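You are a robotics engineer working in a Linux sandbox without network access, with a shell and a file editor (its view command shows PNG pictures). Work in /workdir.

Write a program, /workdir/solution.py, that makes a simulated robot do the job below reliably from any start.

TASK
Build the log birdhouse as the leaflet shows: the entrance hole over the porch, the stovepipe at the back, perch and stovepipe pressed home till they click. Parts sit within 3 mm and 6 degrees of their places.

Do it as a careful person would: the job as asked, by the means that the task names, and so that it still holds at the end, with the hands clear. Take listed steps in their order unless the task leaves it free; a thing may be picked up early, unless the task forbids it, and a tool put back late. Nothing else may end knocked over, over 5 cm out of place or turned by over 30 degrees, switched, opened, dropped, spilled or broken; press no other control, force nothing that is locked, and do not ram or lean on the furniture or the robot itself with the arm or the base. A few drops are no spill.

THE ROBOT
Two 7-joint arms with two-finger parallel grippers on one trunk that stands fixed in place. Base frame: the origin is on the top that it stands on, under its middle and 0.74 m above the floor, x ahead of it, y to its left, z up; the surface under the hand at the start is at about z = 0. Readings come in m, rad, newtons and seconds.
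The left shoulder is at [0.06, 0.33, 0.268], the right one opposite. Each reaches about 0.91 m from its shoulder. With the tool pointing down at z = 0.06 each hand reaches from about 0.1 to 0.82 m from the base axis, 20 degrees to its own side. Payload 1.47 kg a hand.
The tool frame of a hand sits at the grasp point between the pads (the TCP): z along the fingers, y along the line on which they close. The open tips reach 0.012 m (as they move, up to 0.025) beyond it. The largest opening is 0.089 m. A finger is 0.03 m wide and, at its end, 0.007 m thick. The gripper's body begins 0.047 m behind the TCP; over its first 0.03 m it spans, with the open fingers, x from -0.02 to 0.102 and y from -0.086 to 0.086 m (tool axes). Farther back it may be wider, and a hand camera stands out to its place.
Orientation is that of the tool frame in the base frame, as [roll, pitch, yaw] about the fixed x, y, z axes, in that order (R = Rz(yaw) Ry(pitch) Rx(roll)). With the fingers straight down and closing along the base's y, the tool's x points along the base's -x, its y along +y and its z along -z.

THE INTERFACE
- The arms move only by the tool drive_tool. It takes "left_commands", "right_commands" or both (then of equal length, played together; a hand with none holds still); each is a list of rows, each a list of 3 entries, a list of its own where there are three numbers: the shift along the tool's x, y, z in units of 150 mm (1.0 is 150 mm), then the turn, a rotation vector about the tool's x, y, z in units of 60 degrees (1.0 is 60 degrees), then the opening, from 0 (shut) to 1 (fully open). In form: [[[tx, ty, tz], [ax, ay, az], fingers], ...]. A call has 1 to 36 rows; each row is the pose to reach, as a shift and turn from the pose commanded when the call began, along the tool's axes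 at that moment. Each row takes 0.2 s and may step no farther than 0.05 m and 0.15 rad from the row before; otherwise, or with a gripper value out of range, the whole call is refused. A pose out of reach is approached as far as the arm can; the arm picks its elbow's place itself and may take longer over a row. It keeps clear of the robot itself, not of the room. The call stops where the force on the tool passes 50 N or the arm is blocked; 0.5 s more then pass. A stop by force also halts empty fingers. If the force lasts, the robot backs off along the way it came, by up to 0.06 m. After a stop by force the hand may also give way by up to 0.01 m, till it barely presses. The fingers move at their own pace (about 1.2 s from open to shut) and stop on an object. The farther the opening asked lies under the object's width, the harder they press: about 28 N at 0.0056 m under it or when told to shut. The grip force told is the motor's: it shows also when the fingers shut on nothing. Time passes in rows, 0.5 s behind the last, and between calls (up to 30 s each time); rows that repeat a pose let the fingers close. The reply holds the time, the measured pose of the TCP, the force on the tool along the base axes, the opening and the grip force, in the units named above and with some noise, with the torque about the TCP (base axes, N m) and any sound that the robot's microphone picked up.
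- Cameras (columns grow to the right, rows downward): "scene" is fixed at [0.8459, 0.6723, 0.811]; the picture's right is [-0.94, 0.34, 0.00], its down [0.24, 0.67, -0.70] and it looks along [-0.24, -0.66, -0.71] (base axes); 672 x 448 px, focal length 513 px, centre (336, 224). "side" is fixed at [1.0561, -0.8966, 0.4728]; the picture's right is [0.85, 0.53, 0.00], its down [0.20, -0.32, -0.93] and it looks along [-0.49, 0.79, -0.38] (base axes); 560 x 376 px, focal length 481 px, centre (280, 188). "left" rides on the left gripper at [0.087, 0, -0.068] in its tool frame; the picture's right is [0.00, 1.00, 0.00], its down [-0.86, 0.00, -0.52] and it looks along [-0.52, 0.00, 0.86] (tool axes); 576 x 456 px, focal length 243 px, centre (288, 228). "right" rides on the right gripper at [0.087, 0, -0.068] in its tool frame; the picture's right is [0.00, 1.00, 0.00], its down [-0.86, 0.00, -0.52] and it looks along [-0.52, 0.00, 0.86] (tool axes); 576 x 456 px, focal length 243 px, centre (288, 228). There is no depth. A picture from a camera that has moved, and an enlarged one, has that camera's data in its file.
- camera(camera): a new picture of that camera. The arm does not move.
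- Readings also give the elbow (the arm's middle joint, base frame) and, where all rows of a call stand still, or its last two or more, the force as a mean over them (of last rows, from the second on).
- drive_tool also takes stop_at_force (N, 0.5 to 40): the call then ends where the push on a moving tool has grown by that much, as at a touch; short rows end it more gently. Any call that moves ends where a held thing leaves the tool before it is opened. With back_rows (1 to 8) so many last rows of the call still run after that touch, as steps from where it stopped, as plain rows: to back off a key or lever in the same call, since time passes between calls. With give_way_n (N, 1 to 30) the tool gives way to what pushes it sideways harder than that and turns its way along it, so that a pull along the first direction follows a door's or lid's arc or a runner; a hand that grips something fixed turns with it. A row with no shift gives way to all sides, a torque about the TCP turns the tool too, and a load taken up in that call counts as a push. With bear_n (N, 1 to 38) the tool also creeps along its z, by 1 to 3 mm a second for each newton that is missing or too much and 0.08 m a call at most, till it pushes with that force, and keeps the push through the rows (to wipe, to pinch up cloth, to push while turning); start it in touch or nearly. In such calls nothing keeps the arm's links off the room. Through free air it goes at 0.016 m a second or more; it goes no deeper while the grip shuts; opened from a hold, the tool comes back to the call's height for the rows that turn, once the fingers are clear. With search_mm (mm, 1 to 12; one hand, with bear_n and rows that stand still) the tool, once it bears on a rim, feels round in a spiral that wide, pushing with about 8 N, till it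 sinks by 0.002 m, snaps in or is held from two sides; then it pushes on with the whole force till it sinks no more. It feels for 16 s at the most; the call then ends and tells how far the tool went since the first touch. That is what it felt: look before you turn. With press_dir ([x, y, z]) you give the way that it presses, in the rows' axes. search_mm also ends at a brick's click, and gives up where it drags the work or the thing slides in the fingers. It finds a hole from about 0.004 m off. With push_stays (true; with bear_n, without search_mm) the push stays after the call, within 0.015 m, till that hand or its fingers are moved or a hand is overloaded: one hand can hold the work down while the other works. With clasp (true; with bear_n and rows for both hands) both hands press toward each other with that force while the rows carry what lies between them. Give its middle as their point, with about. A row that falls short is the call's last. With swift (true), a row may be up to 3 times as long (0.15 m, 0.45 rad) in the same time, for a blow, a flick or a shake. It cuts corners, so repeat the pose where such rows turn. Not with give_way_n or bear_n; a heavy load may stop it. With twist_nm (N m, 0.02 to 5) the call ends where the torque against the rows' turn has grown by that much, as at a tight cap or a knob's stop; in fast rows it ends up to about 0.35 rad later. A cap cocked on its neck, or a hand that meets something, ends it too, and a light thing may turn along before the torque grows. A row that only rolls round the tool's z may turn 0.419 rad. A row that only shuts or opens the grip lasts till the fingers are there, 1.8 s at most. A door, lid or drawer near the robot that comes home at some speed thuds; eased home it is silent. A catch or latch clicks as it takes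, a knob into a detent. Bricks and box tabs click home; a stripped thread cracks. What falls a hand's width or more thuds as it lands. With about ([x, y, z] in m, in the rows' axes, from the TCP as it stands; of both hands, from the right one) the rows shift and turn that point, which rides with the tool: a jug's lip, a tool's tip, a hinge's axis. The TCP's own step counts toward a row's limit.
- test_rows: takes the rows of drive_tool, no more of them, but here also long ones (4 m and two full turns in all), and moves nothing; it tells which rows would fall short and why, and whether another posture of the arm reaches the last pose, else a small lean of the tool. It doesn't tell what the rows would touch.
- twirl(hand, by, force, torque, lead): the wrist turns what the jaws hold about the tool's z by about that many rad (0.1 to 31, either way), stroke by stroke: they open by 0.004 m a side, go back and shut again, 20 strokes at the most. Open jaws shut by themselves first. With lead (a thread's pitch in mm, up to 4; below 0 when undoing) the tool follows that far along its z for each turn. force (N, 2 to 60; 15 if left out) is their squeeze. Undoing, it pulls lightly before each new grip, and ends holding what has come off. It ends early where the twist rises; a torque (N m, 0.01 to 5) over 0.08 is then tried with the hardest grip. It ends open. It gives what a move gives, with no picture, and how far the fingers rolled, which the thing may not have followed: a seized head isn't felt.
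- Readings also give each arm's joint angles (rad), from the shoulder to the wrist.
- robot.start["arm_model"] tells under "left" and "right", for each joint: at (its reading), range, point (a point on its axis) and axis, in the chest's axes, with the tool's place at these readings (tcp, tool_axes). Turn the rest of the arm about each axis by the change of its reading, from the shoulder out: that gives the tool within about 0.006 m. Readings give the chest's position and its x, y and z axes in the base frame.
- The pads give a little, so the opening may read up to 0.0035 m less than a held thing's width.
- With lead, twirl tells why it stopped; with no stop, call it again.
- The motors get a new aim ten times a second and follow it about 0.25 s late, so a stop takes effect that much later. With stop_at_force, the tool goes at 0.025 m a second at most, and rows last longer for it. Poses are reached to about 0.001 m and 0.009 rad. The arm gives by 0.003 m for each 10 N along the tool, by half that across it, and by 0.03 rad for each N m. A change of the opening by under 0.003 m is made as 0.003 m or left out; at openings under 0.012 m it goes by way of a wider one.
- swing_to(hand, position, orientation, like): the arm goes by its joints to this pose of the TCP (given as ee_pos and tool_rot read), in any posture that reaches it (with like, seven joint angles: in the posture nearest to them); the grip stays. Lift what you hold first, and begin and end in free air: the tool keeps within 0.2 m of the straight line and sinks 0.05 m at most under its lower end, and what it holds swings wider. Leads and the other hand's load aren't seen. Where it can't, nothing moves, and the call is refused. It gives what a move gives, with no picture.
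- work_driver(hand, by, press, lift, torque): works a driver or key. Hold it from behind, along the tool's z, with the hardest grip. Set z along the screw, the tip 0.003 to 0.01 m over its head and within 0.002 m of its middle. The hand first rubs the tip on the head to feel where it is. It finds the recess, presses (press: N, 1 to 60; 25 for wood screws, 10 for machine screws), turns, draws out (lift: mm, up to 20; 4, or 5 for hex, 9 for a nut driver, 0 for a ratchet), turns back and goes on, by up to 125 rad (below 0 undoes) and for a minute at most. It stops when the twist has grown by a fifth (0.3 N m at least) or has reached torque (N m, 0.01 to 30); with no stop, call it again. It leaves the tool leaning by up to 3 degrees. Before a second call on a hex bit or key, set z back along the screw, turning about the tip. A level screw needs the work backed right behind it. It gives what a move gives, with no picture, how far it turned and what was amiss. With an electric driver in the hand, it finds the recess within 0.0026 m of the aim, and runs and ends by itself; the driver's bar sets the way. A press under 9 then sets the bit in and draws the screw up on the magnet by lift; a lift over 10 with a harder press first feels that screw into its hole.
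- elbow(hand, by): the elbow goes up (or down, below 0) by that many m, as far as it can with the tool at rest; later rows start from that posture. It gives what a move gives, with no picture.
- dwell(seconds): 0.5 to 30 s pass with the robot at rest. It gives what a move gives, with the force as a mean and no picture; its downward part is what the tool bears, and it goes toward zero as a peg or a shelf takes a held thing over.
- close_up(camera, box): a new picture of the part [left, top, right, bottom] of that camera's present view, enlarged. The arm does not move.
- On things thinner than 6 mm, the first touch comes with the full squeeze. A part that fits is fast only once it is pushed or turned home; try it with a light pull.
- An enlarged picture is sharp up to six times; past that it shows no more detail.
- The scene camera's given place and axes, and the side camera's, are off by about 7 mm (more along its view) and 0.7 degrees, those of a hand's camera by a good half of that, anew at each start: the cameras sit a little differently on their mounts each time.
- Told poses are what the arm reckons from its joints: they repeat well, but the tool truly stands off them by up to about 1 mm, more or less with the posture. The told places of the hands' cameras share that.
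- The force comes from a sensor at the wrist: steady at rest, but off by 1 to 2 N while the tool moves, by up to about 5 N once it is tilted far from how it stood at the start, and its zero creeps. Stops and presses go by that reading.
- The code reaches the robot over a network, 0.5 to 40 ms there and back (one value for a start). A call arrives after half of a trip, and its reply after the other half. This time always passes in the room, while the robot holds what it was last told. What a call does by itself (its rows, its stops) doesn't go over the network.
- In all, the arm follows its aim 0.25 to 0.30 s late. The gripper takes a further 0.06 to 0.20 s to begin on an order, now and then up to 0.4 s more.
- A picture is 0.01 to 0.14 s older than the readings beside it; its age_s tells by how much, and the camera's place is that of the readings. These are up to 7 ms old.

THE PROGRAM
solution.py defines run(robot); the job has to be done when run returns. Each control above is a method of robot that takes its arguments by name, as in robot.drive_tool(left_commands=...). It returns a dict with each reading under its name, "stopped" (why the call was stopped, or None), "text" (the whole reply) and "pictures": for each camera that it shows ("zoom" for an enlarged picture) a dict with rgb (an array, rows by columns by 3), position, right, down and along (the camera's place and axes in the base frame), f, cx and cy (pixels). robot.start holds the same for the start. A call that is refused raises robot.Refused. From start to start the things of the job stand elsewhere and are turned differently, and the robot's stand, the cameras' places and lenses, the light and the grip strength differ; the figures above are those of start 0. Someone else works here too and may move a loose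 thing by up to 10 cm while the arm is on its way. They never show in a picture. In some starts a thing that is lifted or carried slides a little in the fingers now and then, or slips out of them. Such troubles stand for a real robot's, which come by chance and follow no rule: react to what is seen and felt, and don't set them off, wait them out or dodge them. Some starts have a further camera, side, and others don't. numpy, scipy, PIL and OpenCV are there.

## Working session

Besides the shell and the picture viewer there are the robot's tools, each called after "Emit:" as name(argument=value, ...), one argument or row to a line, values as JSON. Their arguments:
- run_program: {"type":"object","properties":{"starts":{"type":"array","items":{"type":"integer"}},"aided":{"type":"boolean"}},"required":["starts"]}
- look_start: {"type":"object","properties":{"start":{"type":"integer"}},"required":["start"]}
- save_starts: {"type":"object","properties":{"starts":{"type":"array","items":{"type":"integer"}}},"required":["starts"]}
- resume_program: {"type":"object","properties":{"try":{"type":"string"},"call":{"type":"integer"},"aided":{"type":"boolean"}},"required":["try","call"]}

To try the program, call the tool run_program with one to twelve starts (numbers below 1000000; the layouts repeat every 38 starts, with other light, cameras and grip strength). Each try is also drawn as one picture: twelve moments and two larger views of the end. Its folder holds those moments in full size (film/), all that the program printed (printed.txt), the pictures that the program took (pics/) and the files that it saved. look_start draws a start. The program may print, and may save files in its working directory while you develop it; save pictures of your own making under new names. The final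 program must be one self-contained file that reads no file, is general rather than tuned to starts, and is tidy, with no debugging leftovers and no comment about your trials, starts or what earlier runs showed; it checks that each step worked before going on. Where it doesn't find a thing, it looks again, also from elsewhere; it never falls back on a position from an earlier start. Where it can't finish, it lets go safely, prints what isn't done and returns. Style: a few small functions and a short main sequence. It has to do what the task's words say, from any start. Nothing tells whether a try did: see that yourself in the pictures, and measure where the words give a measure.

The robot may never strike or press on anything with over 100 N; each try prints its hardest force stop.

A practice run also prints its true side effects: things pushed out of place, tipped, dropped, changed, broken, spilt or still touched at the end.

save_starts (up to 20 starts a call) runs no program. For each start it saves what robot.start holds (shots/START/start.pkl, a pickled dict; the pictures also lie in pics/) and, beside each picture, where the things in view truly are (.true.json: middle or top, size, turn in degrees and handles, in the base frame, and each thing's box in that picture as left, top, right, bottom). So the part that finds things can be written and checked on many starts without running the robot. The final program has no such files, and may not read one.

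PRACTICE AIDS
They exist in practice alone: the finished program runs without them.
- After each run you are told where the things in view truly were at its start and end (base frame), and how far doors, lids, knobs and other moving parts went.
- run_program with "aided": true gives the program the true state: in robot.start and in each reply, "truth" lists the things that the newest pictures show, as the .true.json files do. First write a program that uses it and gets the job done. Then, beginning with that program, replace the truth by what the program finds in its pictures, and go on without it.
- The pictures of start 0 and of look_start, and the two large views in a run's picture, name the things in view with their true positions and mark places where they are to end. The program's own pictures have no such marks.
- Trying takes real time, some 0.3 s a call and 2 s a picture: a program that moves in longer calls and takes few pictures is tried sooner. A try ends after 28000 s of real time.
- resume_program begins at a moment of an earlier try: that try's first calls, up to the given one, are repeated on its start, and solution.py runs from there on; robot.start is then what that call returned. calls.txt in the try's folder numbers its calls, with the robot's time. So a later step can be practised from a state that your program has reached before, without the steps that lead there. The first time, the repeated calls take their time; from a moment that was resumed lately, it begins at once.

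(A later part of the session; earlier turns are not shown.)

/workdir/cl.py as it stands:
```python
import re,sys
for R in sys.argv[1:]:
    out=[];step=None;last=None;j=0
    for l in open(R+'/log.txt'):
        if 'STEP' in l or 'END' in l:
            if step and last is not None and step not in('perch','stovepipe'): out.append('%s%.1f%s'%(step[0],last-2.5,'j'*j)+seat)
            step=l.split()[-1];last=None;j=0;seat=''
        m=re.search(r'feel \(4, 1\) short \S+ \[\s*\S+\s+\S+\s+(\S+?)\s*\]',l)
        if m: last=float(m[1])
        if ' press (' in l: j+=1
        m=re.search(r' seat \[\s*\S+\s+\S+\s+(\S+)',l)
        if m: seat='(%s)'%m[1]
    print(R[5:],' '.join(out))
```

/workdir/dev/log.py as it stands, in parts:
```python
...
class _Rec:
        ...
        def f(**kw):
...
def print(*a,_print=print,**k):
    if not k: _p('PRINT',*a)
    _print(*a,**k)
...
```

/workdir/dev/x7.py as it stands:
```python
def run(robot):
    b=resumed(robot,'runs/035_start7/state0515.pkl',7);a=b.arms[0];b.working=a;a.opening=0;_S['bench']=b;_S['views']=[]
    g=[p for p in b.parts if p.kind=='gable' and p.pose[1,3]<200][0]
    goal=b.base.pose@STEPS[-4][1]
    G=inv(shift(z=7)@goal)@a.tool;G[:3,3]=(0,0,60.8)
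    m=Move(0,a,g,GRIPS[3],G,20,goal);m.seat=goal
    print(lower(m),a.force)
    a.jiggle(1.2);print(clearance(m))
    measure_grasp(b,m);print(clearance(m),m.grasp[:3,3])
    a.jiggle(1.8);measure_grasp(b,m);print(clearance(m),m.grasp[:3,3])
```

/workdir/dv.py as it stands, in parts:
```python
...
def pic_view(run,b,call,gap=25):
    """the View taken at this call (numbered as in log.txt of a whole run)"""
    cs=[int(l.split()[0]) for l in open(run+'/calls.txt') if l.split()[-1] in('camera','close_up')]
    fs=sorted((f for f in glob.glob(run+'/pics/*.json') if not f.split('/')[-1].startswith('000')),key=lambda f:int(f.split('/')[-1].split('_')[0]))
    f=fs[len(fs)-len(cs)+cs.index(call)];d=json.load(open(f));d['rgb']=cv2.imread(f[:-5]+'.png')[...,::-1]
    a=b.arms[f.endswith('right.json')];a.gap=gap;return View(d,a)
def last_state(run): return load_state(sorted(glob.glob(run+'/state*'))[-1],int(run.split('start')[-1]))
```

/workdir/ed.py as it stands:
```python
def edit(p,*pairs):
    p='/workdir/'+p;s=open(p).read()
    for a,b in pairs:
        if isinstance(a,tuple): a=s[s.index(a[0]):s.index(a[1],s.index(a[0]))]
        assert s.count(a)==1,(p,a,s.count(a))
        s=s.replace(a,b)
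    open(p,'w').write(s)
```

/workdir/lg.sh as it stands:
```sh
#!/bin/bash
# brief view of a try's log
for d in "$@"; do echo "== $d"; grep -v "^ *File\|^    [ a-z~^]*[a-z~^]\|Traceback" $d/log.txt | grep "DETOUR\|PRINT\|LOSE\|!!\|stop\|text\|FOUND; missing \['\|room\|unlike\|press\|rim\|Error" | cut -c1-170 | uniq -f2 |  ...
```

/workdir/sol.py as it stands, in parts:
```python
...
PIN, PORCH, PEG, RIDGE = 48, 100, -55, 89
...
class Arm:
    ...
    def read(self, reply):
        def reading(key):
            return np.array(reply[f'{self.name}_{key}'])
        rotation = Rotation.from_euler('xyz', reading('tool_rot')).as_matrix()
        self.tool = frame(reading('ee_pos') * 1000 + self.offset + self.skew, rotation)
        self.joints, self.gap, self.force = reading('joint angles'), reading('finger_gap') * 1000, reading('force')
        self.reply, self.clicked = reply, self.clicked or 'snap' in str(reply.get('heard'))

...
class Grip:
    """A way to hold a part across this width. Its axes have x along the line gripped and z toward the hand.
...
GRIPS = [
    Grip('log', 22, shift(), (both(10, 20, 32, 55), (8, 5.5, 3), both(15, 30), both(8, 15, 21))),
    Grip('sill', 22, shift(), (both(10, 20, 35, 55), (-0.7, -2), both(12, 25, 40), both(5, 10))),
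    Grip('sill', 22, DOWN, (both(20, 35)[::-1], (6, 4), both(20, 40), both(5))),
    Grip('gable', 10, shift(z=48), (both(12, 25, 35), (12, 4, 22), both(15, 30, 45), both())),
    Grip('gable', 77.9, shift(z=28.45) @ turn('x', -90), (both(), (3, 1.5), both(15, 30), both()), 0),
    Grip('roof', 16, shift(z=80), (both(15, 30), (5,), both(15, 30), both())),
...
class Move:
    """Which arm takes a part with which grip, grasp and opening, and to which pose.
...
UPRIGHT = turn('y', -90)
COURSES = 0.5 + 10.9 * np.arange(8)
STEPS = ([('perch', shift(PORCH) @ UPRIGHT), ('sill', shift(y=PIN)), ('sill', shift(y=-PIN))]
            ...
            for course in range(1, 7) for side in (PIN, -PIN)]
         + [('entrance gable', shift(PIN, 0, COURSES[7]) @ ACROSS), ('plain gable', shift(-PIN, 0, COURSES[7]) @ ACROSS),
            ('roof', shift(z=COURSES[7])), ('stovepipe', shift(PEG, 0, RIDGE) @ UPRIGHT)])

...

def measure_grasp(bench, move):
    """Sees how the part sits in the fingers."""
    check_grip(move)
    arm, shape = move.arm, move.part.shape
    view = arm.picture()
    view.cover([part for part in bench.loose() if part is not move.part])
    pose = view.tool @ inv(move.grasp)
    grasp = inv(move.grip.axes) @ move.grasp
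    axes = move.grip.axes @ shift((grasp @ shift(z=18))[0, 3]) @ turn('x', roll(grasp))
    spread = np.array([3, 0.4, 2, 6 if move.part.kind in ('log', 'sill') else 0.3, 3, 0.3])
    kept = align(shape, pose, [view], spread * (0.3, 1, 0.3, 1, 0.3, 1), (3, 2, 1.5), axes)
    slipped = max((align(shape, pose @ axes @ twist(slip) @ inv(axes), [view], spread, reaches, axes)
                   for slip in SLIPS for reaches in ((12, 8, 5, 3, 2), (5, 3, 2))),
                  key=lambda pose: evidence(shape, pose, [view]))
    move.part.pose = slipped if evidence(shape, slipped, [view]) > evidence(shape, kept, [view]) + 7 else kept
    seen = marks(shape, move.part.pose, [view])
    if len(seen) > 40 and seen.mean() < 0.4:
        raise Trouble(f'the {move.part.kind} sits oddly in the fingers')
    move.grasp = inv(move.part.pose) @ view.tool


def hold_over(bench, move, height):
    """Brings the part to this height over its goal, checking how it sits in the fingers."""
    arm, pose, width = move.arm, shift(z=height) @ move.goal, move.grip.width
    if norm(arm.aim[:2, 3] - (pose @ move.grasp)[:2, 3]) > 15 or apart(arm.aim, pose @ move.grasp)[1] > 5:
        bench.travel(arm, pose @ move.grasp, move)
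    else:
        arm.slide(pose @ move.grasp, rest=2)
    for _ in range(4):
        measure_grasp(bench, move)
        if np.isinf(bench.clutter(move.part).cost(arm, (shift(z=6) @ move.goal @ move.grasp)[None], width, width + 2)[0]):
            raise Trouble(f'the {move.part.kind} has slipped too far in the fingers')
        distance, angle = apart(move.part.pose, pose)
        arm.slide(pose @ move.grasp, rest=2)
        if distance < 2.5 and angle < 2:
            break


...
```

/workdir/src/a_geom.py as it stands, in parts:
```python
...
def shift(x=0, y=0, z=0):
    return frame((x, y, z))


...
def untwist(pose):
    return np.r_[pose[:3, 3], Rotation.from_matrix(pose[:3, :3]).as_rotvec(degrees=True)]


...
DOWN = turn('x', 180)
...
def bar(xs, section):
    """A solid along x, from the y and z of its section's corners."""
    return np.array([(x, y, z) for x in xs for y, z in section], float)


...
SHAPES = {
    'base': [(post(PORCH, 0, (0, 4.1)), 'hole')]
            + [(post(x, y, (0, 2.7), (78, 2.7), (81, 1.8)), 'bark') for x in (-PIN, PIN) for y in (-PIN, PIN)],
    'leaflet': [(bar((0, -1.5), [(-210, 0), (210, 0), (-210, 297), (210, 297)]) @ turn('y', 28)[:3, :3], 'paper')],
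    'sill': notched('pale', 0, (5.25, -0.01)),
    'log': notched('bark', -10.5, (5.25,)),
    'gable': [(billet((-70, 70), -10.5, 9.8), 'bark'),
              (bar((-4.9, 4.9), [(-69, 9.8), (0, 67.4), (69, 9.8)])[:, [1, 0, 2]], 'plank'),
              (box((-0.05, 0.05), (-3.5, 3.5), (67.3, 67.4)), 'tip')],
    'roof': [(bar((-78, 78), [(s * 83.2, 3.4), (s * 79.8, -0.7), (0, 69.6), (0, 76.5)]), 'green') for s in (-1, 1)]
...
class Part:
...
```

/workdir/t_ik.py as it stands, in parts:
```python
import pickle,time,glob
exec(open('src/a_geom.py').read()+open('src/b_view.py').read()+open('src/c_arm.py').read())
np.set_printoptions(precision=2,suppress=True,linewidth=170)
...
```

View /workdir/v/b5.png

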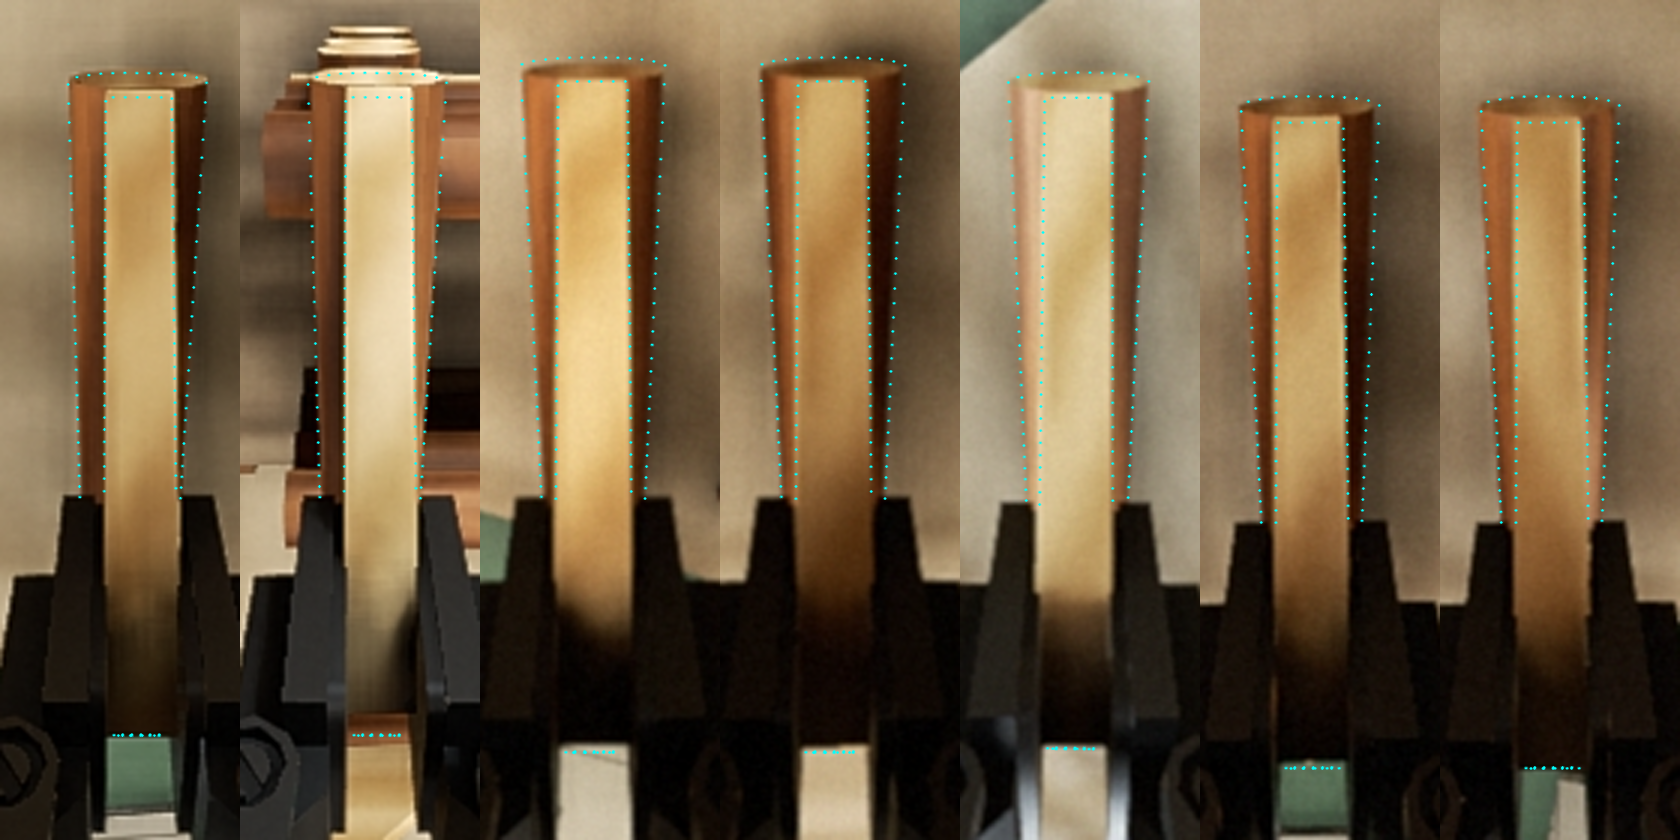

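```bash
cd /workdir; python3 - <<'E'
from ed import edit
edit('src/a_geom.py',("bar((-4.9, 4.9), [(-69, 9.8), (0, 67.4), (69, 9.8)])","bar((-5.05, 5.05), [(-70, 9.6), (0, 67.2), (70, 9.6)])"),("(67.3, 67.4)","(67.1, 67.2)"))
edit('src/d_plan.py',("Grip('gable', 77.9, shift(z=28.45)","Grip('gable', 77.8, shift(z=28.4)"))
E
python3 build.py log; cat > t_h.py <<'E'
from dv import *
import re
src=open('sol.py').read();f=src[src.index('def measure_grasp'):src.index('def hold_over')]
S=list(SHAPES['gable'])
for name,marker,code in [('marker',1,f),('no marker',0,f),('marker, tight pitch',1,f.replace("else 0.3, 3, 0.3]","else 0.3, 0.7, 0.3]"))]:
  exec(code);SHAPES['gable']=S[:2+marker];print('\n==',name,end='')
  for R in ['runs/035_start7','runs/035_start8','runs/035_start11','runs/035_start1','runs/034_start0','runs/034_start16','runs/034_start9']:
    b=last_state(R);b.parts=[];on=False;ref=0
    for l in open(R+'/log.txt'):
        if 'REFUSED' in l: ref+=1
        if 'FETCH' in l or 'DETOUR' in l:
            on=' gable' in l and 'tilt 0/0' in l
            if on: m=Move(0,b.arms[0],Part('gable',np.eye(4)),GRIPS[3],shift(z=60.8)@DOWN,20);print('\n',R[-7:],end=' ')
        if on and 'inhand' in l:
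            v=pic_view(R,b,int(l.split()[0])-ref,10);a=m.arm;a.opening=0;a.picture=lambda:v
            measure_grasp(b,m);print(untwist(m.grasp@DOWN)[[0,2,4]].round(1),end=' ')
E
python3 t_h.py
```

```text
== marker
 _start7 [ 0.3 60.6  0.5] [-0.2 61.1  0.4] [ 0.  61.1  0.7] 
 _start8 [-0.2 61.3 -0.4] [-0.3 61.2 -0.3] [-0.4 61.2 -0.2] 
 _start8 [ 0.3 60.6  0.3] [ 0.3 60.6  0.4] [ 0.2 60.5  0.5] 
 start11 [-0.1 61.1 -0.6] [-0.2 61.  -0.5] [-0.2 61.  -0.5] 
 start11 [ 0.7 60.7 -0.6] [ 0.7 60.7 -0.4] [ 0.6 60.7 -0.4] [ 0.6 60.7 -0.4] 
 _start1 [ 0.3 60.9 -0.2] 
 _start1 [-0.1 61.  -0.3] [-0.1 60.9  0.1] [-0.1 60.8  0.2] 
 _start0 [-0.1 61.4 -0.9] [-0.1 61.4 -0.8] [-0.  61.5 -0.8] 
 _start0 [-0.1 61.2 -0.6] [ 0.9 62.   0.2] [ 1.  62.   0.3] 
 start16 [-0.3 61.3 -0.4] [-0.4 61.3 -0.2] 
 start16 [ 0.1 60.8  0.1] [ 0.  60.8  0.6] [ 0.1 60.9  0.3] 
 _start9 [-0.4 61.  -0.1] [-0.4 61.1 -0.1] [-0.4 61.1 -0.1] 
 _start9 [-0.5 61.4 -0.7] [-0.1 61.4 -0.5] [-0.3 61.6 -0.6] 
== no marker
 _start7 [ 0.3 60.7  0.4] [-0.3 61.   0.4] [-0.2 61.1  0.5] 
 _start8 [-0.2 61.2 -0.4] [-0.4 61.2 -0.3] [-0.4 61.2 -0.3] 
 _start8 [ 1.2 63.7  0.9] [ 1.2 63.5  1.1] [ 1.2 63.3  1.1] 
 start11 [ 0.  61.  -0.5] [-0.1 61.  -0.4] [-0.2 61.  -0.5] 
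 start11 [ 0.7 60.8 -0.6] [ 0.6 60.7 -0.4] [ 0.6 60.7 -0.4] [ 0.6 60.7 -0.4] 
 _start1 [ 0.3 60.9 -0.2] 
 _start1 [-0.  61.  -0.3] [-0.2 60.9  0. ] [-0.2 60.8  0.1] 
 _start0 [ 0.  61.3 -0.8] [-4.1 59.1 -6.3] [-4.2 59.  -6.3] 
 _start0 [-0.  61.1 -0.5] [ 0.1 61.4 -0.7] [ 0.9 62.1  0.2] 
 start16 [-0.3 61.3 -0.3] [-0.4 61.3 -0.2] 
 start16 [ 0.1 60.8  0.1] [-0.  60.8  0.5] [ 0.1 60.9  0.3] 
 _start9 [-0.4 61.1 -0.1] [-0.5 61.1 -0.1] [-0.4 61.1 -0.1] 
 _start9 [-0.3 61.3 -0.5] [-0.1 61.4 -0.5] [-0.3 61.6 -0.6] 
== marker, tight pitch
 _start7 [ 0.  60.4  0. ] [-0.6 60.8  0.1] [-0.7 60.7  0.1] 
 _start8 [ 0.1 61.4 -0.1] [-0.1 61.4 -0. ] [-0.1 61.4 -0. ] 
 _start8 [ 0.5 64.   0.1] [-0.  60.3  0.1] [-0.1 60.3  0.1] 
 start11 [ 0.3 61.4 -0.1] [ 0.3 61.4 -0.1] [ 0.2 61.3 -0.1] 
 start11 [ 1.2 61.1 -0.2] [ 0.9 61.  -0.2] [ 0.9 60.9 -0.2] [ 0.8 60.9 -0.2] 
 _start1 [ 0.5 61.  -0. ] 
 _start1 [ 0.1 61.1 -0. ] [-0.2 60.9  0. ] [-0.3 60.7  0. ] 
 _start0 [ 0.6 61.9 -0.1] [ 0.7 62.  -0.1] [ 0.7 62.  -0.1] 
 _start0 [ 0.4 61.4 -0.1] [ 0.6 61.7 -0.1] [ 0.6 61.8 -0.1] 
 start16 [-0.1 61.5 -0. ] [-0.1 61.5 -0. ] 
 start16 [-0.  60.8  0. ] [ 0.1 60.8  0. ] [-0.2 60.8  0. ] 
 _start9 [-0.3 61.1 -0. ] [-0.4 61.1 -0. ] [-0.4 61.1 -0. ] 
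 _start9 [ 0.1 61.8 -0.1] [ 0.3 61.7 -0.1] [ 0.2 62.  -0.1] 
```

```bash
cd /workdir; python3 - <<'E'
from ed import edit
edit('src/d_plan.py',("COURSES = 0.5 + 10.9 * np.arange(8)","COURSES, EAVES = 0.5 + 10.9 * np.arange(7), 77.3"),
("shift(PIN, 0, COURSES[7])","shift(PIN, 0, EAVES)"),("shift(-PIN, 0, COURSES[7])","shift(-PIN, 0, EAVES)"),("shift(z=COURSES[7])","shift(z=EAVES)"))
E
python3 build.py log; python3 -m pyflakes sol.py 2>/dev/null; rm -rf /tmp/src_038; cp -r src /tmp/src_038
```

```text
(no output)
```

Emit:
run_program(
  starts=[5,12,9,18,0,6],
)

```text
start 5: the program ran to its end; ended at 930 s after 616 calls; force stops 0; side effects: none; picture: runs/038_start5/film.png
truly, at the start (base frame, m): split sill log middle [0.686, 0.05, 0.014], turned 90.0 degrees; split sill log middle [0.634, 0.05, 0.014], turned 90.0 degrees; notched log middle [0.683, -0.114, 0.02], turned -93.0 degrees; notched log middle [0.677, -0.309, 0.02], turned -100.0 degrees; notched log middle [0.616, -0.15, 0.02], turned 90.0 degrees; notched log middle [0.609, -0.377, 0.02], turned -79.0 degrees; notched log middle [0.562, -0.15, 0.02], turned 90.0 degrees; notched log middle [0.562, -0.32, 0.02], turned 90.0 degrees; notched log middle [0.508, -0.15, 0.02], turned 90.0 degrees; notched log middle [0.508, -0.32, 0.02], turned 90.0 degrees; notched log middle [0.454, -0.15, 0.02], turned 90.0 degrees; notched log middle [0.454, -0.32, 0.02], turned 90.0 degrees; notched log middle [0.4, -0.15, 0.02], turned 90.0 degrees; notched log middle [0.371, -0.349, 0.02], turned -49.0 degrees; entrance gable middle [0.492, 0.246, 0.049], turned -151.0 degrees; plain gable middle [0.641, 0.279, 0.049], turned -151.0 degrees
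truly, at the end (base frame, m): split sill log middle [0.466, 0.002, 0.026], turned 180.0 degrees; split sill log middle [0.466, 0.097, 0.026], turned 0.0 degrees; notched log middle [0.418, 0.049, 0.054], turned -90.0 degrees; notched log middle [0.466, 0.097, 0.086], turned 0.0 degrees; notched log middle [0.514, 0.049, 0.054], turned -90.0 degrees; notched log middle [0.466, 0.001, 0.086], turned -180.0 degrees; notched log middle [0.465, 0.001, 0.043], turned 0.0 degrees; notched log middle [0.514, 0.049, 0.075], turned 90.0 degrees; notched log middle [0.514, 0.049, 0.032], turned -90.0 degrees; notched log middle [0.465, 0.001, 0.065], turned -180.0 degrees; notched log middle [0.466, 0.097, 0.043], turned 180.0 degrees; notched log middle [0.467, 0.097, 0.065], turned 180.0 degrees; notched log middle [0.418, 0.049, 0.032], turned 89.0 degrees; notched log middle [0.418, 0.05, 0.075], turned 90.0 degrees; entrance gable middle [0.514, 0.049, 0.126], turned 90.0 degrees; plain gable middle [0.418, 0.05, 0.126], turned 90.0 degrees
END real 1799 leant 0

start 12: the program ran to its end; ended at 904 s after 610 calls; force stops 0; side effects: none; picture: runs/038_start12/film.png
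truly, at the start (base frame, m): split sill log middle [0.695, 0.144, 0.014], turned 86.0 degrees; split sill log middle [0.634, 0.05, 0.014], turned 90.0 degrees; notched log middle [0.681, -0.086, 0.02], turned 98.0 degrees; notched log middle [0.724, -0.316, 0.011], turned 90.0 degrees; notched log middle [0.616, -0.15, 0.02], turned 90.0 degrees; notched log middle [0.616, -0.32, 0.02], turned 90.0 degrees; notched log middle [0.562, -0.15, 0.02], turned 90.0 degrees; notched log middle [0.562, -0.32, 0.02], turned 90.0 degrees; notched log middle [0.508, -0.15, 0.02], turned 90.0 degrees; notched log middle [0.508, -0.32, 0.02], turned 90.0 degrees; notched log middle [0.454, -0.15, 0.02], turned 90.0 degrees; notched log middle [0.454, -0.32, 0.02], turned 90.0 degrees; notched log middle [0.4, -0.15, 0.02], turned 90.0 degrees; notched log middle [0.37, -0.301, 0.02], turned 40.0 degrees; entrance gable middle [0.55, 0.452, 0.049], turned -65.0 degrees; plain gable middle [0.465, 0.245, 0.049], turned -180.0 degrees
truly, at the end (base frame, m): split sill log middle [0.465, 0.002, 0.026], turned 0.0 degrees; split sill log middle [0.466, 0.098, 0.026], turned 179.0 degrees; notched log middle [0.513, 0.05, 0.054], turned 89.0 degrees; notched log middle [0.464, 0.003, 0.086], turned 180.0 degrees; notched log middle [0.418, 0.051, 0.054], turned 90.0 degrees; notched log middle [0.466, 0.098, 0.086], turned 179.0 degrees; notched log middle [0.465, 0.003, 0.043], turned -1.0 degrees; notched log middle [0.417, 0.051, 0.075], turned -91.0 degrees; notched log middle [0.513, 0.05, 0.032], turned -91.0 degrees; notched log middle [0.514, 0.05, 0.075], turned -91.0 degrees; notched log middle [0.465, 0.098, 0.043], turned -180.0 degrees; notched log middle [0.465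, 0.002, 0.065], turned 180.0 degrees; notched log middle [0.417, 0.051, 0.032], turned 90.0 degrees; notched log middle [0.466, 0.099, 0.065], turned 0.0 degrees; entrance gable middle [0.513, 0.05, 0.126], turned 90.0 degrees; plain gable middle [0.417, 0.051, 0.126], turned 89.0 degrees
END real 1589 leant 0

start 9: the program ran to its end; ended at 886 s after 620 calls; force stops 0; side effects: none; picture: runs/038_start9/film.png
truly, at the start (base frame, m): split sill log middle [0.716, 0.053, 0.012], turned 77.0 degrees; split sill log middle [0.634, -0.05, 0.014], turned 90.0 degrees; notched log middle [0.67, -0.25, 0.02], turned 90.0 degrees; notched log middle [0.67, -0.42, 0.02], turned 90.0 degrees; notched log middle [0.616, -0.25, 0.02], turned 90.0 degrees; notched log middle [0.616, -0.42, 0.02], turned 90.0 degrees; notched log middle [0.562, -0.25, 0.02], turned 90.0 degrees; notched log middle [0.562, -0.42, 0.02], turned 90.0 degrees; notched log middle [0.508, -0.25, 0.02], turned 90.0 degrees; notched log middle [0.508, -0.42, 0.02], turned 90.0 degrees; notched log middle [0.454, -0.25, 0.02], turned 90.0 degrees; notched log middle [0.454, -0.42, 0.02], turned 90.0 degrees; notched log middle [0.4, -0.25, 0.02], turned 90.0 degrees; notched log middle [0.4, -0.42, 0.02], turned 90.0 degrees; entrance gable middle [0.594, 0.113, 0.049], turned 95.0 degrees; plain gable middle [0.418, 0.176, 0.049], turned -178.0 degrees
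truly, at the end (base frame, m): split sill log middle [0.465, -0.098, 0.026], turned 0.0 degrees; split sill log middle [0.465, -0.002, 0.026], turned -180.0 degrees; notched log middle [0.416, -0.05, 0.054], turned -90.0 degrees; notched log middle [0.465, -0.098, 0.086], turned -180.0 degrees; notched log middle [0.513, -0.05, 0.054], turned -90.0 degrees; notched log middle [0.465, -0.002, 0.086], turned 180.0 degrees; notched log middle [0.464, -0.099, 0.043], turned 0.0 degrees; notched log middle [0.514, -0.051, 0.075], turned -90.0 degrees; notched log middle [0.513, -0.051, 0.032], turned -90.0 degrees; notched log middle [0.465, -0.099, 0.065], turned 180.0 degrees; notched log middle [0.465, -0.002, 0.043], turned 0.0 degrees; notched log middle [0.465, -0.002, 0.065], turned 180.0 degrees; notched log middle [0.417, -0.051, 0.032], turned 90.0 degrees; notched log middle [0.417, -0.05, 0.075], turned -90.0 degrees; entrance gable middle [0.513, -0.05, 0.126], turned 90.0 degrees; plain gable middle [0.417, -0.05, 0.126], turned 90.0 degrees
END real 1557 leant 0

start 18: the program ran to its end; ended at 892 s after 608 calls; force stops 0; side effects: none; picture: runs/038_start18/film.png
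truly, at the start (base frame, m): split sill log middle [0.692, -0.116, 0.014], turned 74.0 degrees; split sill log middle [0.634, -0.05, 0.014], turned 90.0 degrees; notched log middle [0.729, -0.314, 0.011], turned -87.0 degrees; notched log middle [0.689, -0.511, 0.018], turned 63.0 degrees; notched log middle [0.616, -0.25, 0.02], turned 90.0 degrees; notched log middle [0.616, -0.42, 0.02], turned 90.0 degrees; notched log middle [0.554, -0.225, 0.02], turned 82.0 degrees; notched log middle [0.562, -0.42, 0.02], turned 90.0 degrees; notched log middle [0.508, -0.25, 0.02], turned 90.0 degrees; notched log middle [0.522, -0.457, 0.02], turned -93.0 degrees; notched log middle [0.454, -0.25, 0.02], turned 90.0 degrees; notched log middle [0.454, -0.42, 0.02], turned 90.0 degrees; notched log middle [0.4, -0.25, 0.02], turned 90.0 degrees; notched log middle [0.4, -0.42, 0.02], turned 90.0 degrees; entrance gable middle [0.465, 0.085, 0.049], turned -180.0 degrees; plain gable middle [0.461, 0.197, 0.049], turned -135.0 degrees
truly, at the end (base frame, m): split sill log middle [0.465, -0.002, 0.026], turned 0.0 degrees; split sill log middle [0.465, -0.098, 0.026], turned -180.0 degrees; notched log middle [0.465, -0.098, 0.086], turned 0.0 degrees; notched log middle [0.465, -0.002, 0.086], turned 180.0 degrees; notched log middle [0.514, -0.05, 0.054], turned -90.0 degrees; notched log middle [0.513, -0.05, 0.075], turned -90.0 degrees; notched log middle [0.513, -0.05, 0.032], turned -90.0 degrees; notched log middle [0.465, -0.098, 0.065], turned 180.0 degrees; notched log middle [0.465, -0.098, 0.043], turned 0.0 degrees; notched log middle [0.417, -0.05, 0.075], turned 90.0 degrees; notched log middle [0.466, -0.001, 0.043], turned 0.0 degrees; notched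 log middle [0.465, -0.002, 0.065], turned -180.0 degrees; notched log middle [0.417, -0.05, 0.032], turned 90.0 degrees; notched log middle [0.418, -0.049, 0.054], turned -90.0 degrees; entrance gable middle [0.514, -0.05, 0.126], turned 90.0 degrees; plain gable middle [0.417, -0.049, 0.126], turned 90.0 degrees
log: the log is not where it was
END real 1601 leant 0

start 0: the program ran to its end; ended at 256 s after 133 calls; force stops 0; side effects: none; picture: runs/038_start0/film.png
truly, at the start (base frame, m): split sill log middle [0.715, 0.001, 0.011], turned -82.0 degrees; split sill log middle [0.634, -0.05, 0.014], turned 90.0 degrees; notched log middle [0.701, -0.251, 0.02], turned 99.0 degrees; notched log middle [0.67, -0.42, 0.02], turned 90.0 degrees; notched log middle [0.616, -0.25, 0.02], turned 90.0 degrees; notched log middle [0.616, -0.42, 0.02], turned 90.0 degrees; notched log middle [0.562, -0.25, 0.02], turned 90.0 degrees; notched log middle [0.562, -0.42, 0.02], turned 90.0 degrees; notched log middle [0.508, -0.25, 0.02], turned 90.0 degrees; notched log middle [0.508, -0.42, 0.02], turned 90.0 degrees; notched log middle [0.454, -0.25, 0.02], turned 90.0 degrees; notched log middle [0.454, -0.42, 0.02], turned 90.0 degrees; notched log middle [0.368, -0.246, 0.02], turned 72.0 degrees; notched log middle [0.404, -0.446, 0.02], turned -97.0 degrees; entrance gable middle [0.409, 0.078, 0.049], turned -159.0 degrees; plain gable middle [0.566, 0.088, 0.049], turned 173.0 degrees
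truly, at the end (base frame, m): split sill log middle [0.715, 0.001, 0.011], turned -82.0 degrees; split sill log middle [0.465, -0.002, 0.026], turned 0.0 degrees; notched log middle [0.701, -0.251, 0.02], turned 100.0 degrees; notched log middle [0.67, -0.42, 0.02], turned 90.0 degrees; notched log middle [0.616, -0.25, 0.02], turned 90.0 degrees; notched log middle [0.616, -0.42, 0.02], turned 90.0 degrees; notched log middle [0.562, -0.25, 0.02], turned 90.0 degrees; notched log middle [0.562, -0.42, 0.02], turned 90.0 degrees; notched log middle [0.508, -0.25, 0.02], turned 90.0 degrees; notched log middle [0.508, -0.42, 0.02], turned 90.0 degrees; notched log middle [0.454, -0.25, 0.02], turned 90.0 degrees; notched log middle [0.454, -0.42, 0.02], turned 90.0 degrees; notched log middle [0.368, -0.246, 0.02], turned 72.0 degrees; notched log middle [0.404, -0.446, 0.02], turned -97.0 degrees; entrance gable middle [0.409, 0.078, 0.049], turned -159.0 degrees; plain gable middle [0.566, 0.088, 0.049], turned 173.0 degrees
sill: the right arm was stopped (out of reach)
sill: the right arm cannot reach that far
sill: the right arm cannot reach that far
sill: the right arm cannot reach that far
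sill: the right arm cannot reach that far
sill: the right arm cannot reach that far
Stopped: the sill could not be put in. Not put in: sill, log, log, log, log, log, log, log, log, log, log, log, log, entrance gable, plain gable, roof, stovepipe.
END real 518 leant 0

start 6: the program ran to its end; ended at 891 s after 609 calls; force stops 0; side effects: none; picture: runs/038_start6/film.png
truly, at the start (base frame, m): split sill log middle [0.686, -0.05, 0.014], turned 90.0 degrees; split sill log middle [0.634, -0.05, 0.014], turned 90.0 degrees; notched log middle [0.701, -0.255, 0.02], turned -114.0 degrees; notched log middle [0.674, -0.505, 0.019], turned 70.0 degrees; notched log middle [0.616, -0.25, 0.02], turned 90.0 degrees; notched log middle [0.616, -0.42, 0.02], turned 90.0 degrees; notched log middle [0.562, -0.25, 0.02], turned 90.0 degrees; notched log middle [0.562, -0.42, 0.02], turned 90.0 degrees; notched log middle [0.508, -0.25, 0.02], turned 90.0 degrees; notched log middle [0.508, -0.42, 0.02], turned 90.0 degrees; notched log middle [0.454, -0.25, 0.02], turned 90.0 degrees; notched log middle [0.454, -0.42, 0.02], turned 90.0 degrees; notched log middle [0.4, -0.25, 0.02], turned 90.0 degrees; notched log middle [0.4, -0.42, 0.02], turned 90.0 degrees; entrance gable middle [0.465, 0.085, 0.049], turned -180.0 degrees; plain gable middle [0.413, 0.186, 0.049], turned -178.0 degrees
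truly, at the end (base frame, m): split sill log middle [0.465, -0.002, 0.026], turned 0.0 degrees; split sill log middle [0.466, -0.098, 0.026], turned -180.0 degrees; notched log middle [0.418, -0.05, 0.054], turned -90.0 degrees; notched log middle [0.466, -0.098, 0.086], turned 180.0 degrees; notched log middle [0.514, -0.05, 0.054], turned -91.0 degrees; notched log middle [0.466, -0.002, 0.086], turned 180.0 degrees; notched log middle [0.466, -0.098, 0.043], turned -1.0 degrees; notched log middle [0.514, -0.05, 0.075], turned -90.0 degrees; notched log middle [0.514, -0.05, 0.032], turned -90.0 degrees; notched log middle [0.465, -0.098, 0.065], turned 180.0 degrees; notched log middle [0.466, -0.002, 0.043], turned -1.0 degrees; notched log middle [0.466, -0.002, 0.065], turned 180.0 degrees; notched log middle [0.418, -0.05, 0.032], turned 89.0 degrees; notched log middle [0.418, -0.05, 0.075], turned -91.0 degrees; entrance gable middle [0.514, -0.051, 0.126], turned 90.0 degrees; plain gable middle [0.417, -0.05, 0.126], turned 90.0 degrees
END real 1609 leant 0
```

```bash
cd /workdir; awk '/STEP sill/{f++} f>=2' runs/038_start0/log.txt | cut -c1-420 | head -40; python3 cl.py runs/038_start{5,12,9,18,6}; for s in 5 12 9 18 6; do N=12 ./lg.sh runs/038_start$s | cut -c1-150; done; grep -h "seat" runs/038_start{5,12,9,18,6}/log.txt | awk '{print $NF}' | sort | head -8
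```

```text
 123  206s STEP sill
 123  206s DETOUR sill right w22 cost 23.6 at [711.9   1.1   6.7] to [500. 160.  13.] tilt 42/40 G [-25.    2.4  27.6] open 32 real 453
 128  219s  refine sill True sup 0.80 [-0.9 -1.4 -0.4  0.8 -0.4  1.1] z 6.0 roll 13
 129  221s    text: right hand out of reach, approached as far as the arm can: row 2 (row 2: the arm is stretched; short by 0.021 m and 0.017 rad) | right joints allow a turn about the tool's z of: [1.396, -4.712]
 129  221s  fetched the right arm was stopped (out of reach) gap 31.9 q3 -0.32
 129  221s PRINT sill: the right arm was stopped (out of reach)
 129  221s DETOUR sill right w22 cost 25.6 at [713.3   0.4   6. ] to [650. -50.  13.] tilt 43/41 G [ 5.   4.8 27.3] open 32 real 468
 129  221s  fetched the right arm cannot reach that far gap 31.9 q3 -0.32
 129  221s PRINT sill: the right arm cannot reach that far
 129  221s DETOUR sill right w22 cost 25.6 at [713.3   0.4   6. ] to [650. -50.  13.] tilt 43/41 G [ 5.   4.8 27.3] open 32 real 477
 129  221s  fetched the right arm cannot reach that far gap 31.9 q3 -0.32
 129  221s PRINT sill: the right arm cannot reach that far
 129  221s DETOUR sill right w22 cost 25.6 at [713.3   0.4   6. ] to [650. -50.  13.] tilt 43/41 G [ 5.   4.8 27.3] open 32 real 484
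 129  221s  fetched the right arm cannot reach that far gap 31.9 q3 -0.32
 129  221s PRINT sill: the right arm cannot reach that far
 129  221s DETOUR sill right w22 cost 25.6 at [713.3   0.4   6. ] to [650. -50.  13.] tilt 43/41 G [ 5.   4.8 27.3] open 32 real 491
 129  221s  fetched the right arm cannot reach that far gap 31.9 q3 -0.32
 129  221s PRINT sill: the right arm cannot reach that far
 129  221s DETOUR sill right w22 cost 25.6 at [713.3   0.4   6. ] to [650. -50.  13.] tilt 43/41 G [ 5.   4.8 27.3] open 32 real 500
 129  221s  fetched the right arm cannot reach that far gap 31.9 q3 -0.32
 129  221s PRINT sill: the right arm cannot reach that far
 129  221s PRINT Stopped: the sill could not be put in. Not put in: sill, log, log, log, log, log, log, log, log, log, log, log, log, entrance gable, plain gable, roof, stovepipe.
 133  256s PRINT END real 518 leant 0
038_start5 s-0.8(0.1) s0.0(0.) l-0.7(0.) l3.8j(-0.7) l-0.8(-0.9) l-0.6(-0.4) l-0.8(0.1) l-0.3(-0.4) l-0.4(-0.4) l-0.6(0.4) l-1.0(-0.5) l-0.8(-0.4) l5.0j(-0.) l4.3j(0.2) g5.4jjjjj(-0.4) g0.1(-0.7) r0.3(-0.7)
038_start12 s-0.4(-0.9) s-0.2(0.) l-0.9(-0.2) l-0.6(-0.6) l0.0(-0.6) l-0.4(-0.1) l-0.8(0.3) l-0.7(-0.) l4.0j(-0.5) l-0.2(0.) l-0.5(-0.1) l-0.2(-0.4) l0.0(0.1) l0.1(0.4) g0.6(0.7) g-0.5(-0.2) r0.3(-0.9)
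038_start9 s0.0(0.3) s-0.2(0.1) l-0.5(0.2) l-0.6(-0.) l-0.5(-0.1) l-0.6(-0.1) l4.1jjj(-0.3) l-0.5(-0.1) l-0.4(0.1) l4.9j(-0.1) l5.2j(0.4) l-0.5(-0.2) l0.5(-0.2) l5.2j(-0.) g0.2(0.3) g0.1(-0.5) r0.8(-0.9)
038_start18 s0.0(-0.9) s-0.3(-0.5) l-0.1(-0.2) l-0.3(0.) l3.0j(-0.3) l-1.3(-0.1) l-0.1(0.2) l2.2j(-0.1) l-0.6(-0.1) l-0.7(-0.5) l-0.4(-0.2) l0.0(-0.2) l-0.4(0.) l-0.6(-0.3) g0.1(-0.2) g0.6(0.3) r0.4(-0.9)
038_start6 s0.0(0.2) s0.0(-0.3) l3.8jj(-0.3) l-1.0(-0.1) l-0.6(-0.3) l3.9jjj(-0.4) l-0.4(-0.2) l-0.8(-0.3) l-0.5(-0.3) l-0.8(-0.1) l-0.7(-0.3) l4.9j(-0.1) l4.7jjj(-0.8) l-0.6(-0.3) g0.4(-0.1) g3.1j(-0.3) r0.5(-1.)
== runs/038_start5
  99  177s  press (10,) None [565.9  48.8 115.6] [-1.   0.8  9.7]
 100  179s  press (15,) None [565.9  48.7 115.3] [-1.1  0.5 14.2]
 101  180s    !! heard snap
 101  180s  press (20,) None [564.7  49.7 114.4] [-0.2  0.2 17.9]
 207  341s  press (1.2,) None [416.4  48.7  48.9] [0.2 0.  3.8]
 437  650s  press (1.2,) None [465.   98.9 106.9] [-1.1 -1.6  5.7]
 462  686s  press (1.2,) None [463.5   2.4 104.7] [-0.7 -0.6  4.8]
 474  699s  rim 0.28 [491.1 246.4]
 480  709s  rim 0.03 [640.5 279.2]
 502  739s  press (1.2,) None [513.1  49.3 164.3] [-0.3  0.3  4.2]
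 503  742s  press (1.8,) None [513.2  49.2 164.2] [-0.8  0.9  5.8]
 504  745s  press (2.4,) None [513.6  48.8 163.6] [-0.7  1.2  5.5]
== runs/038_start12
  99  173s  press (10,) None [565.2  49.7 115.3] [-1.3  0.9 10.3]
 100  175s  press (15,) None [565.6  49.6 115.2] [-1.8  1.2 15.5]
 101  176s  press (20,) None [565.3  49.  115. ] [-1.8  0.9 19.9]
 102  178s    !! heard snap
 102  178s  press (26,) None [564.7  49.5 114.1] [-0.9  1.6 24.6]
 144  244s    stop: REFUSED swing_to it found no way there; nothing moved
 340  520s  press (1.2,) None [459.2  99.6  85.7] [-1.6 -1.   6.4]
 476  694s  rim 0.07 [464.1 246.1]
 479  698s  rim 0.34 [548.  452.6]
 558  795s DETOUR stovepipe left w16 cost 11.4 at [651.  281.4  12.9] to [560.  280.   15.4] tilt 17/18 G [10.9  0.  23.1] open 26 real 1393
 605  896s  press (10,) None [411.6  51.2 246.2] [-0.2  0.4 10.4]
 606  897s    !! heard snap
== runs/038_start9
  99  168s  press (10,) None [566.9 -50.5 115.1] [-1.   0.8 10.4]
 100  170s    !! heard snap
 100  170s  press (15,) None [566.1 -49.4 114. ] [-1.7  1.3 14.3]
 129  215s DETOUR sill right w22 cost 10.3 at [715.4  53.5   6.2] to [470.  90.   9.] tilt 24/25 G [-53.8   0.   28.3] open 32 real 447
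 308  472s  press (1.2,) None [514.3 -29.4  76.5] [-0.2  0.1  3.7]
 309  474s  press (1.8,) None [514.7 -29.1  74.8] [-2.4 -1.3  7.9]
 310  477s  press (2.4,) None [514.7 -28.7  73. ] [-0.5 -0.7  6.6]
 385  578s  press (1.2,) None [467.  -98.   83.3] [-1.2 -1.8  5.7]
 411  614s  press (1.2,) None [514.5 -49.7  96. ] [-2.3 -1.4  5.4]
 490  714s  press (1.2,) None [466.6 -96.9 105.4] [-0.5 -1.   4. ]
 502  728s  rim 0.04 [418.6 177. ]
 508  737s  rim 0.47 [594.7 113.9]
== runs/038_start18
  98  173s  press (10,) None [568.1 -50.3 115.3] [-1.9  0.6 10.6]
  99  174s    !! heard snap
  99  174s  press (15,) None [566.7 -49.7 114.2] [-4.3  2.5 15.2]
 224  349s  press (1.2,) None [467.7  -0.1  62.1] [-0.3  0.2  5.4]
 300  450s  press (1.2,) None [419.  -52.8  77.5] [-1.  -0.6  6.1]
 428  624s DETOUR log right w22 cost 13.4 at [ 730.4 -312.9   10.8] to [ 560.  -380.    19.8] tilt 15/19 G [ -0. -21.   6.] open 27 real 1115
 456  689s PRINT log: the log is not where it was
 489  731s  rim 0.48 [466.5  85.7]
 495  741s  rim 0.06 [462.3 197.7]
 601  881s  press (10,) None [412.1 -49.4 246.7] [-0.6  0.3 11. ]
 602  883s  press (15,) None [412.4 -49.6 246.4] [-0.7  0.3 14.6]
 603  884s  press (20,) None [413.1 -50.1 245.6] [ 0.4 -0.6 19.1]
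== runs/038_start6
  98  174s    !! heard snap
  98  174s  press (10,) None [566.3 -50.9 114.9] [-3.1  2.6 10.1]
 180  302s  press (1.2,) None [510.6 -50.4  57.5] [-0.2  0.2  5. ]
 181  305s  press (1.8,) None [510.1 -50.1  55.1] [-2.8 -0.4  8.8]
 255  410s  press (1.2,) None [467.6 -98.2  66.2] [ 0.2 -0.1  5.7]
 256  413s  press (1.8,) None [467.6 -98.1  64.2] [-0.5 -0.3  6.7]
 257  416s  press (2.4,) None [468.1 -98.2  62.1] [-0.9 -0.4  6.2]
 410  620s  press (1.2,) None [418.2 -55.   97.7] [-1.  -0.5  5.9]
 438  657s  press (1.2,) None [466.6  -1.8 110.6] [ 0.5 -0.2  5.4]
 439  660s  press (1.8,) None [466.9  -1.9 108.5] [-0.1 -0.5  7. ]
 440  662s  press (2.4,) None [467.8  -1.2 105.1] [-1.2 -0.9  7.8]
 480  712s  rim 0.51 [465.9  84.8]
0.64
0.71
0.72
0.72
0.73
0.74
0.74
0.74
```

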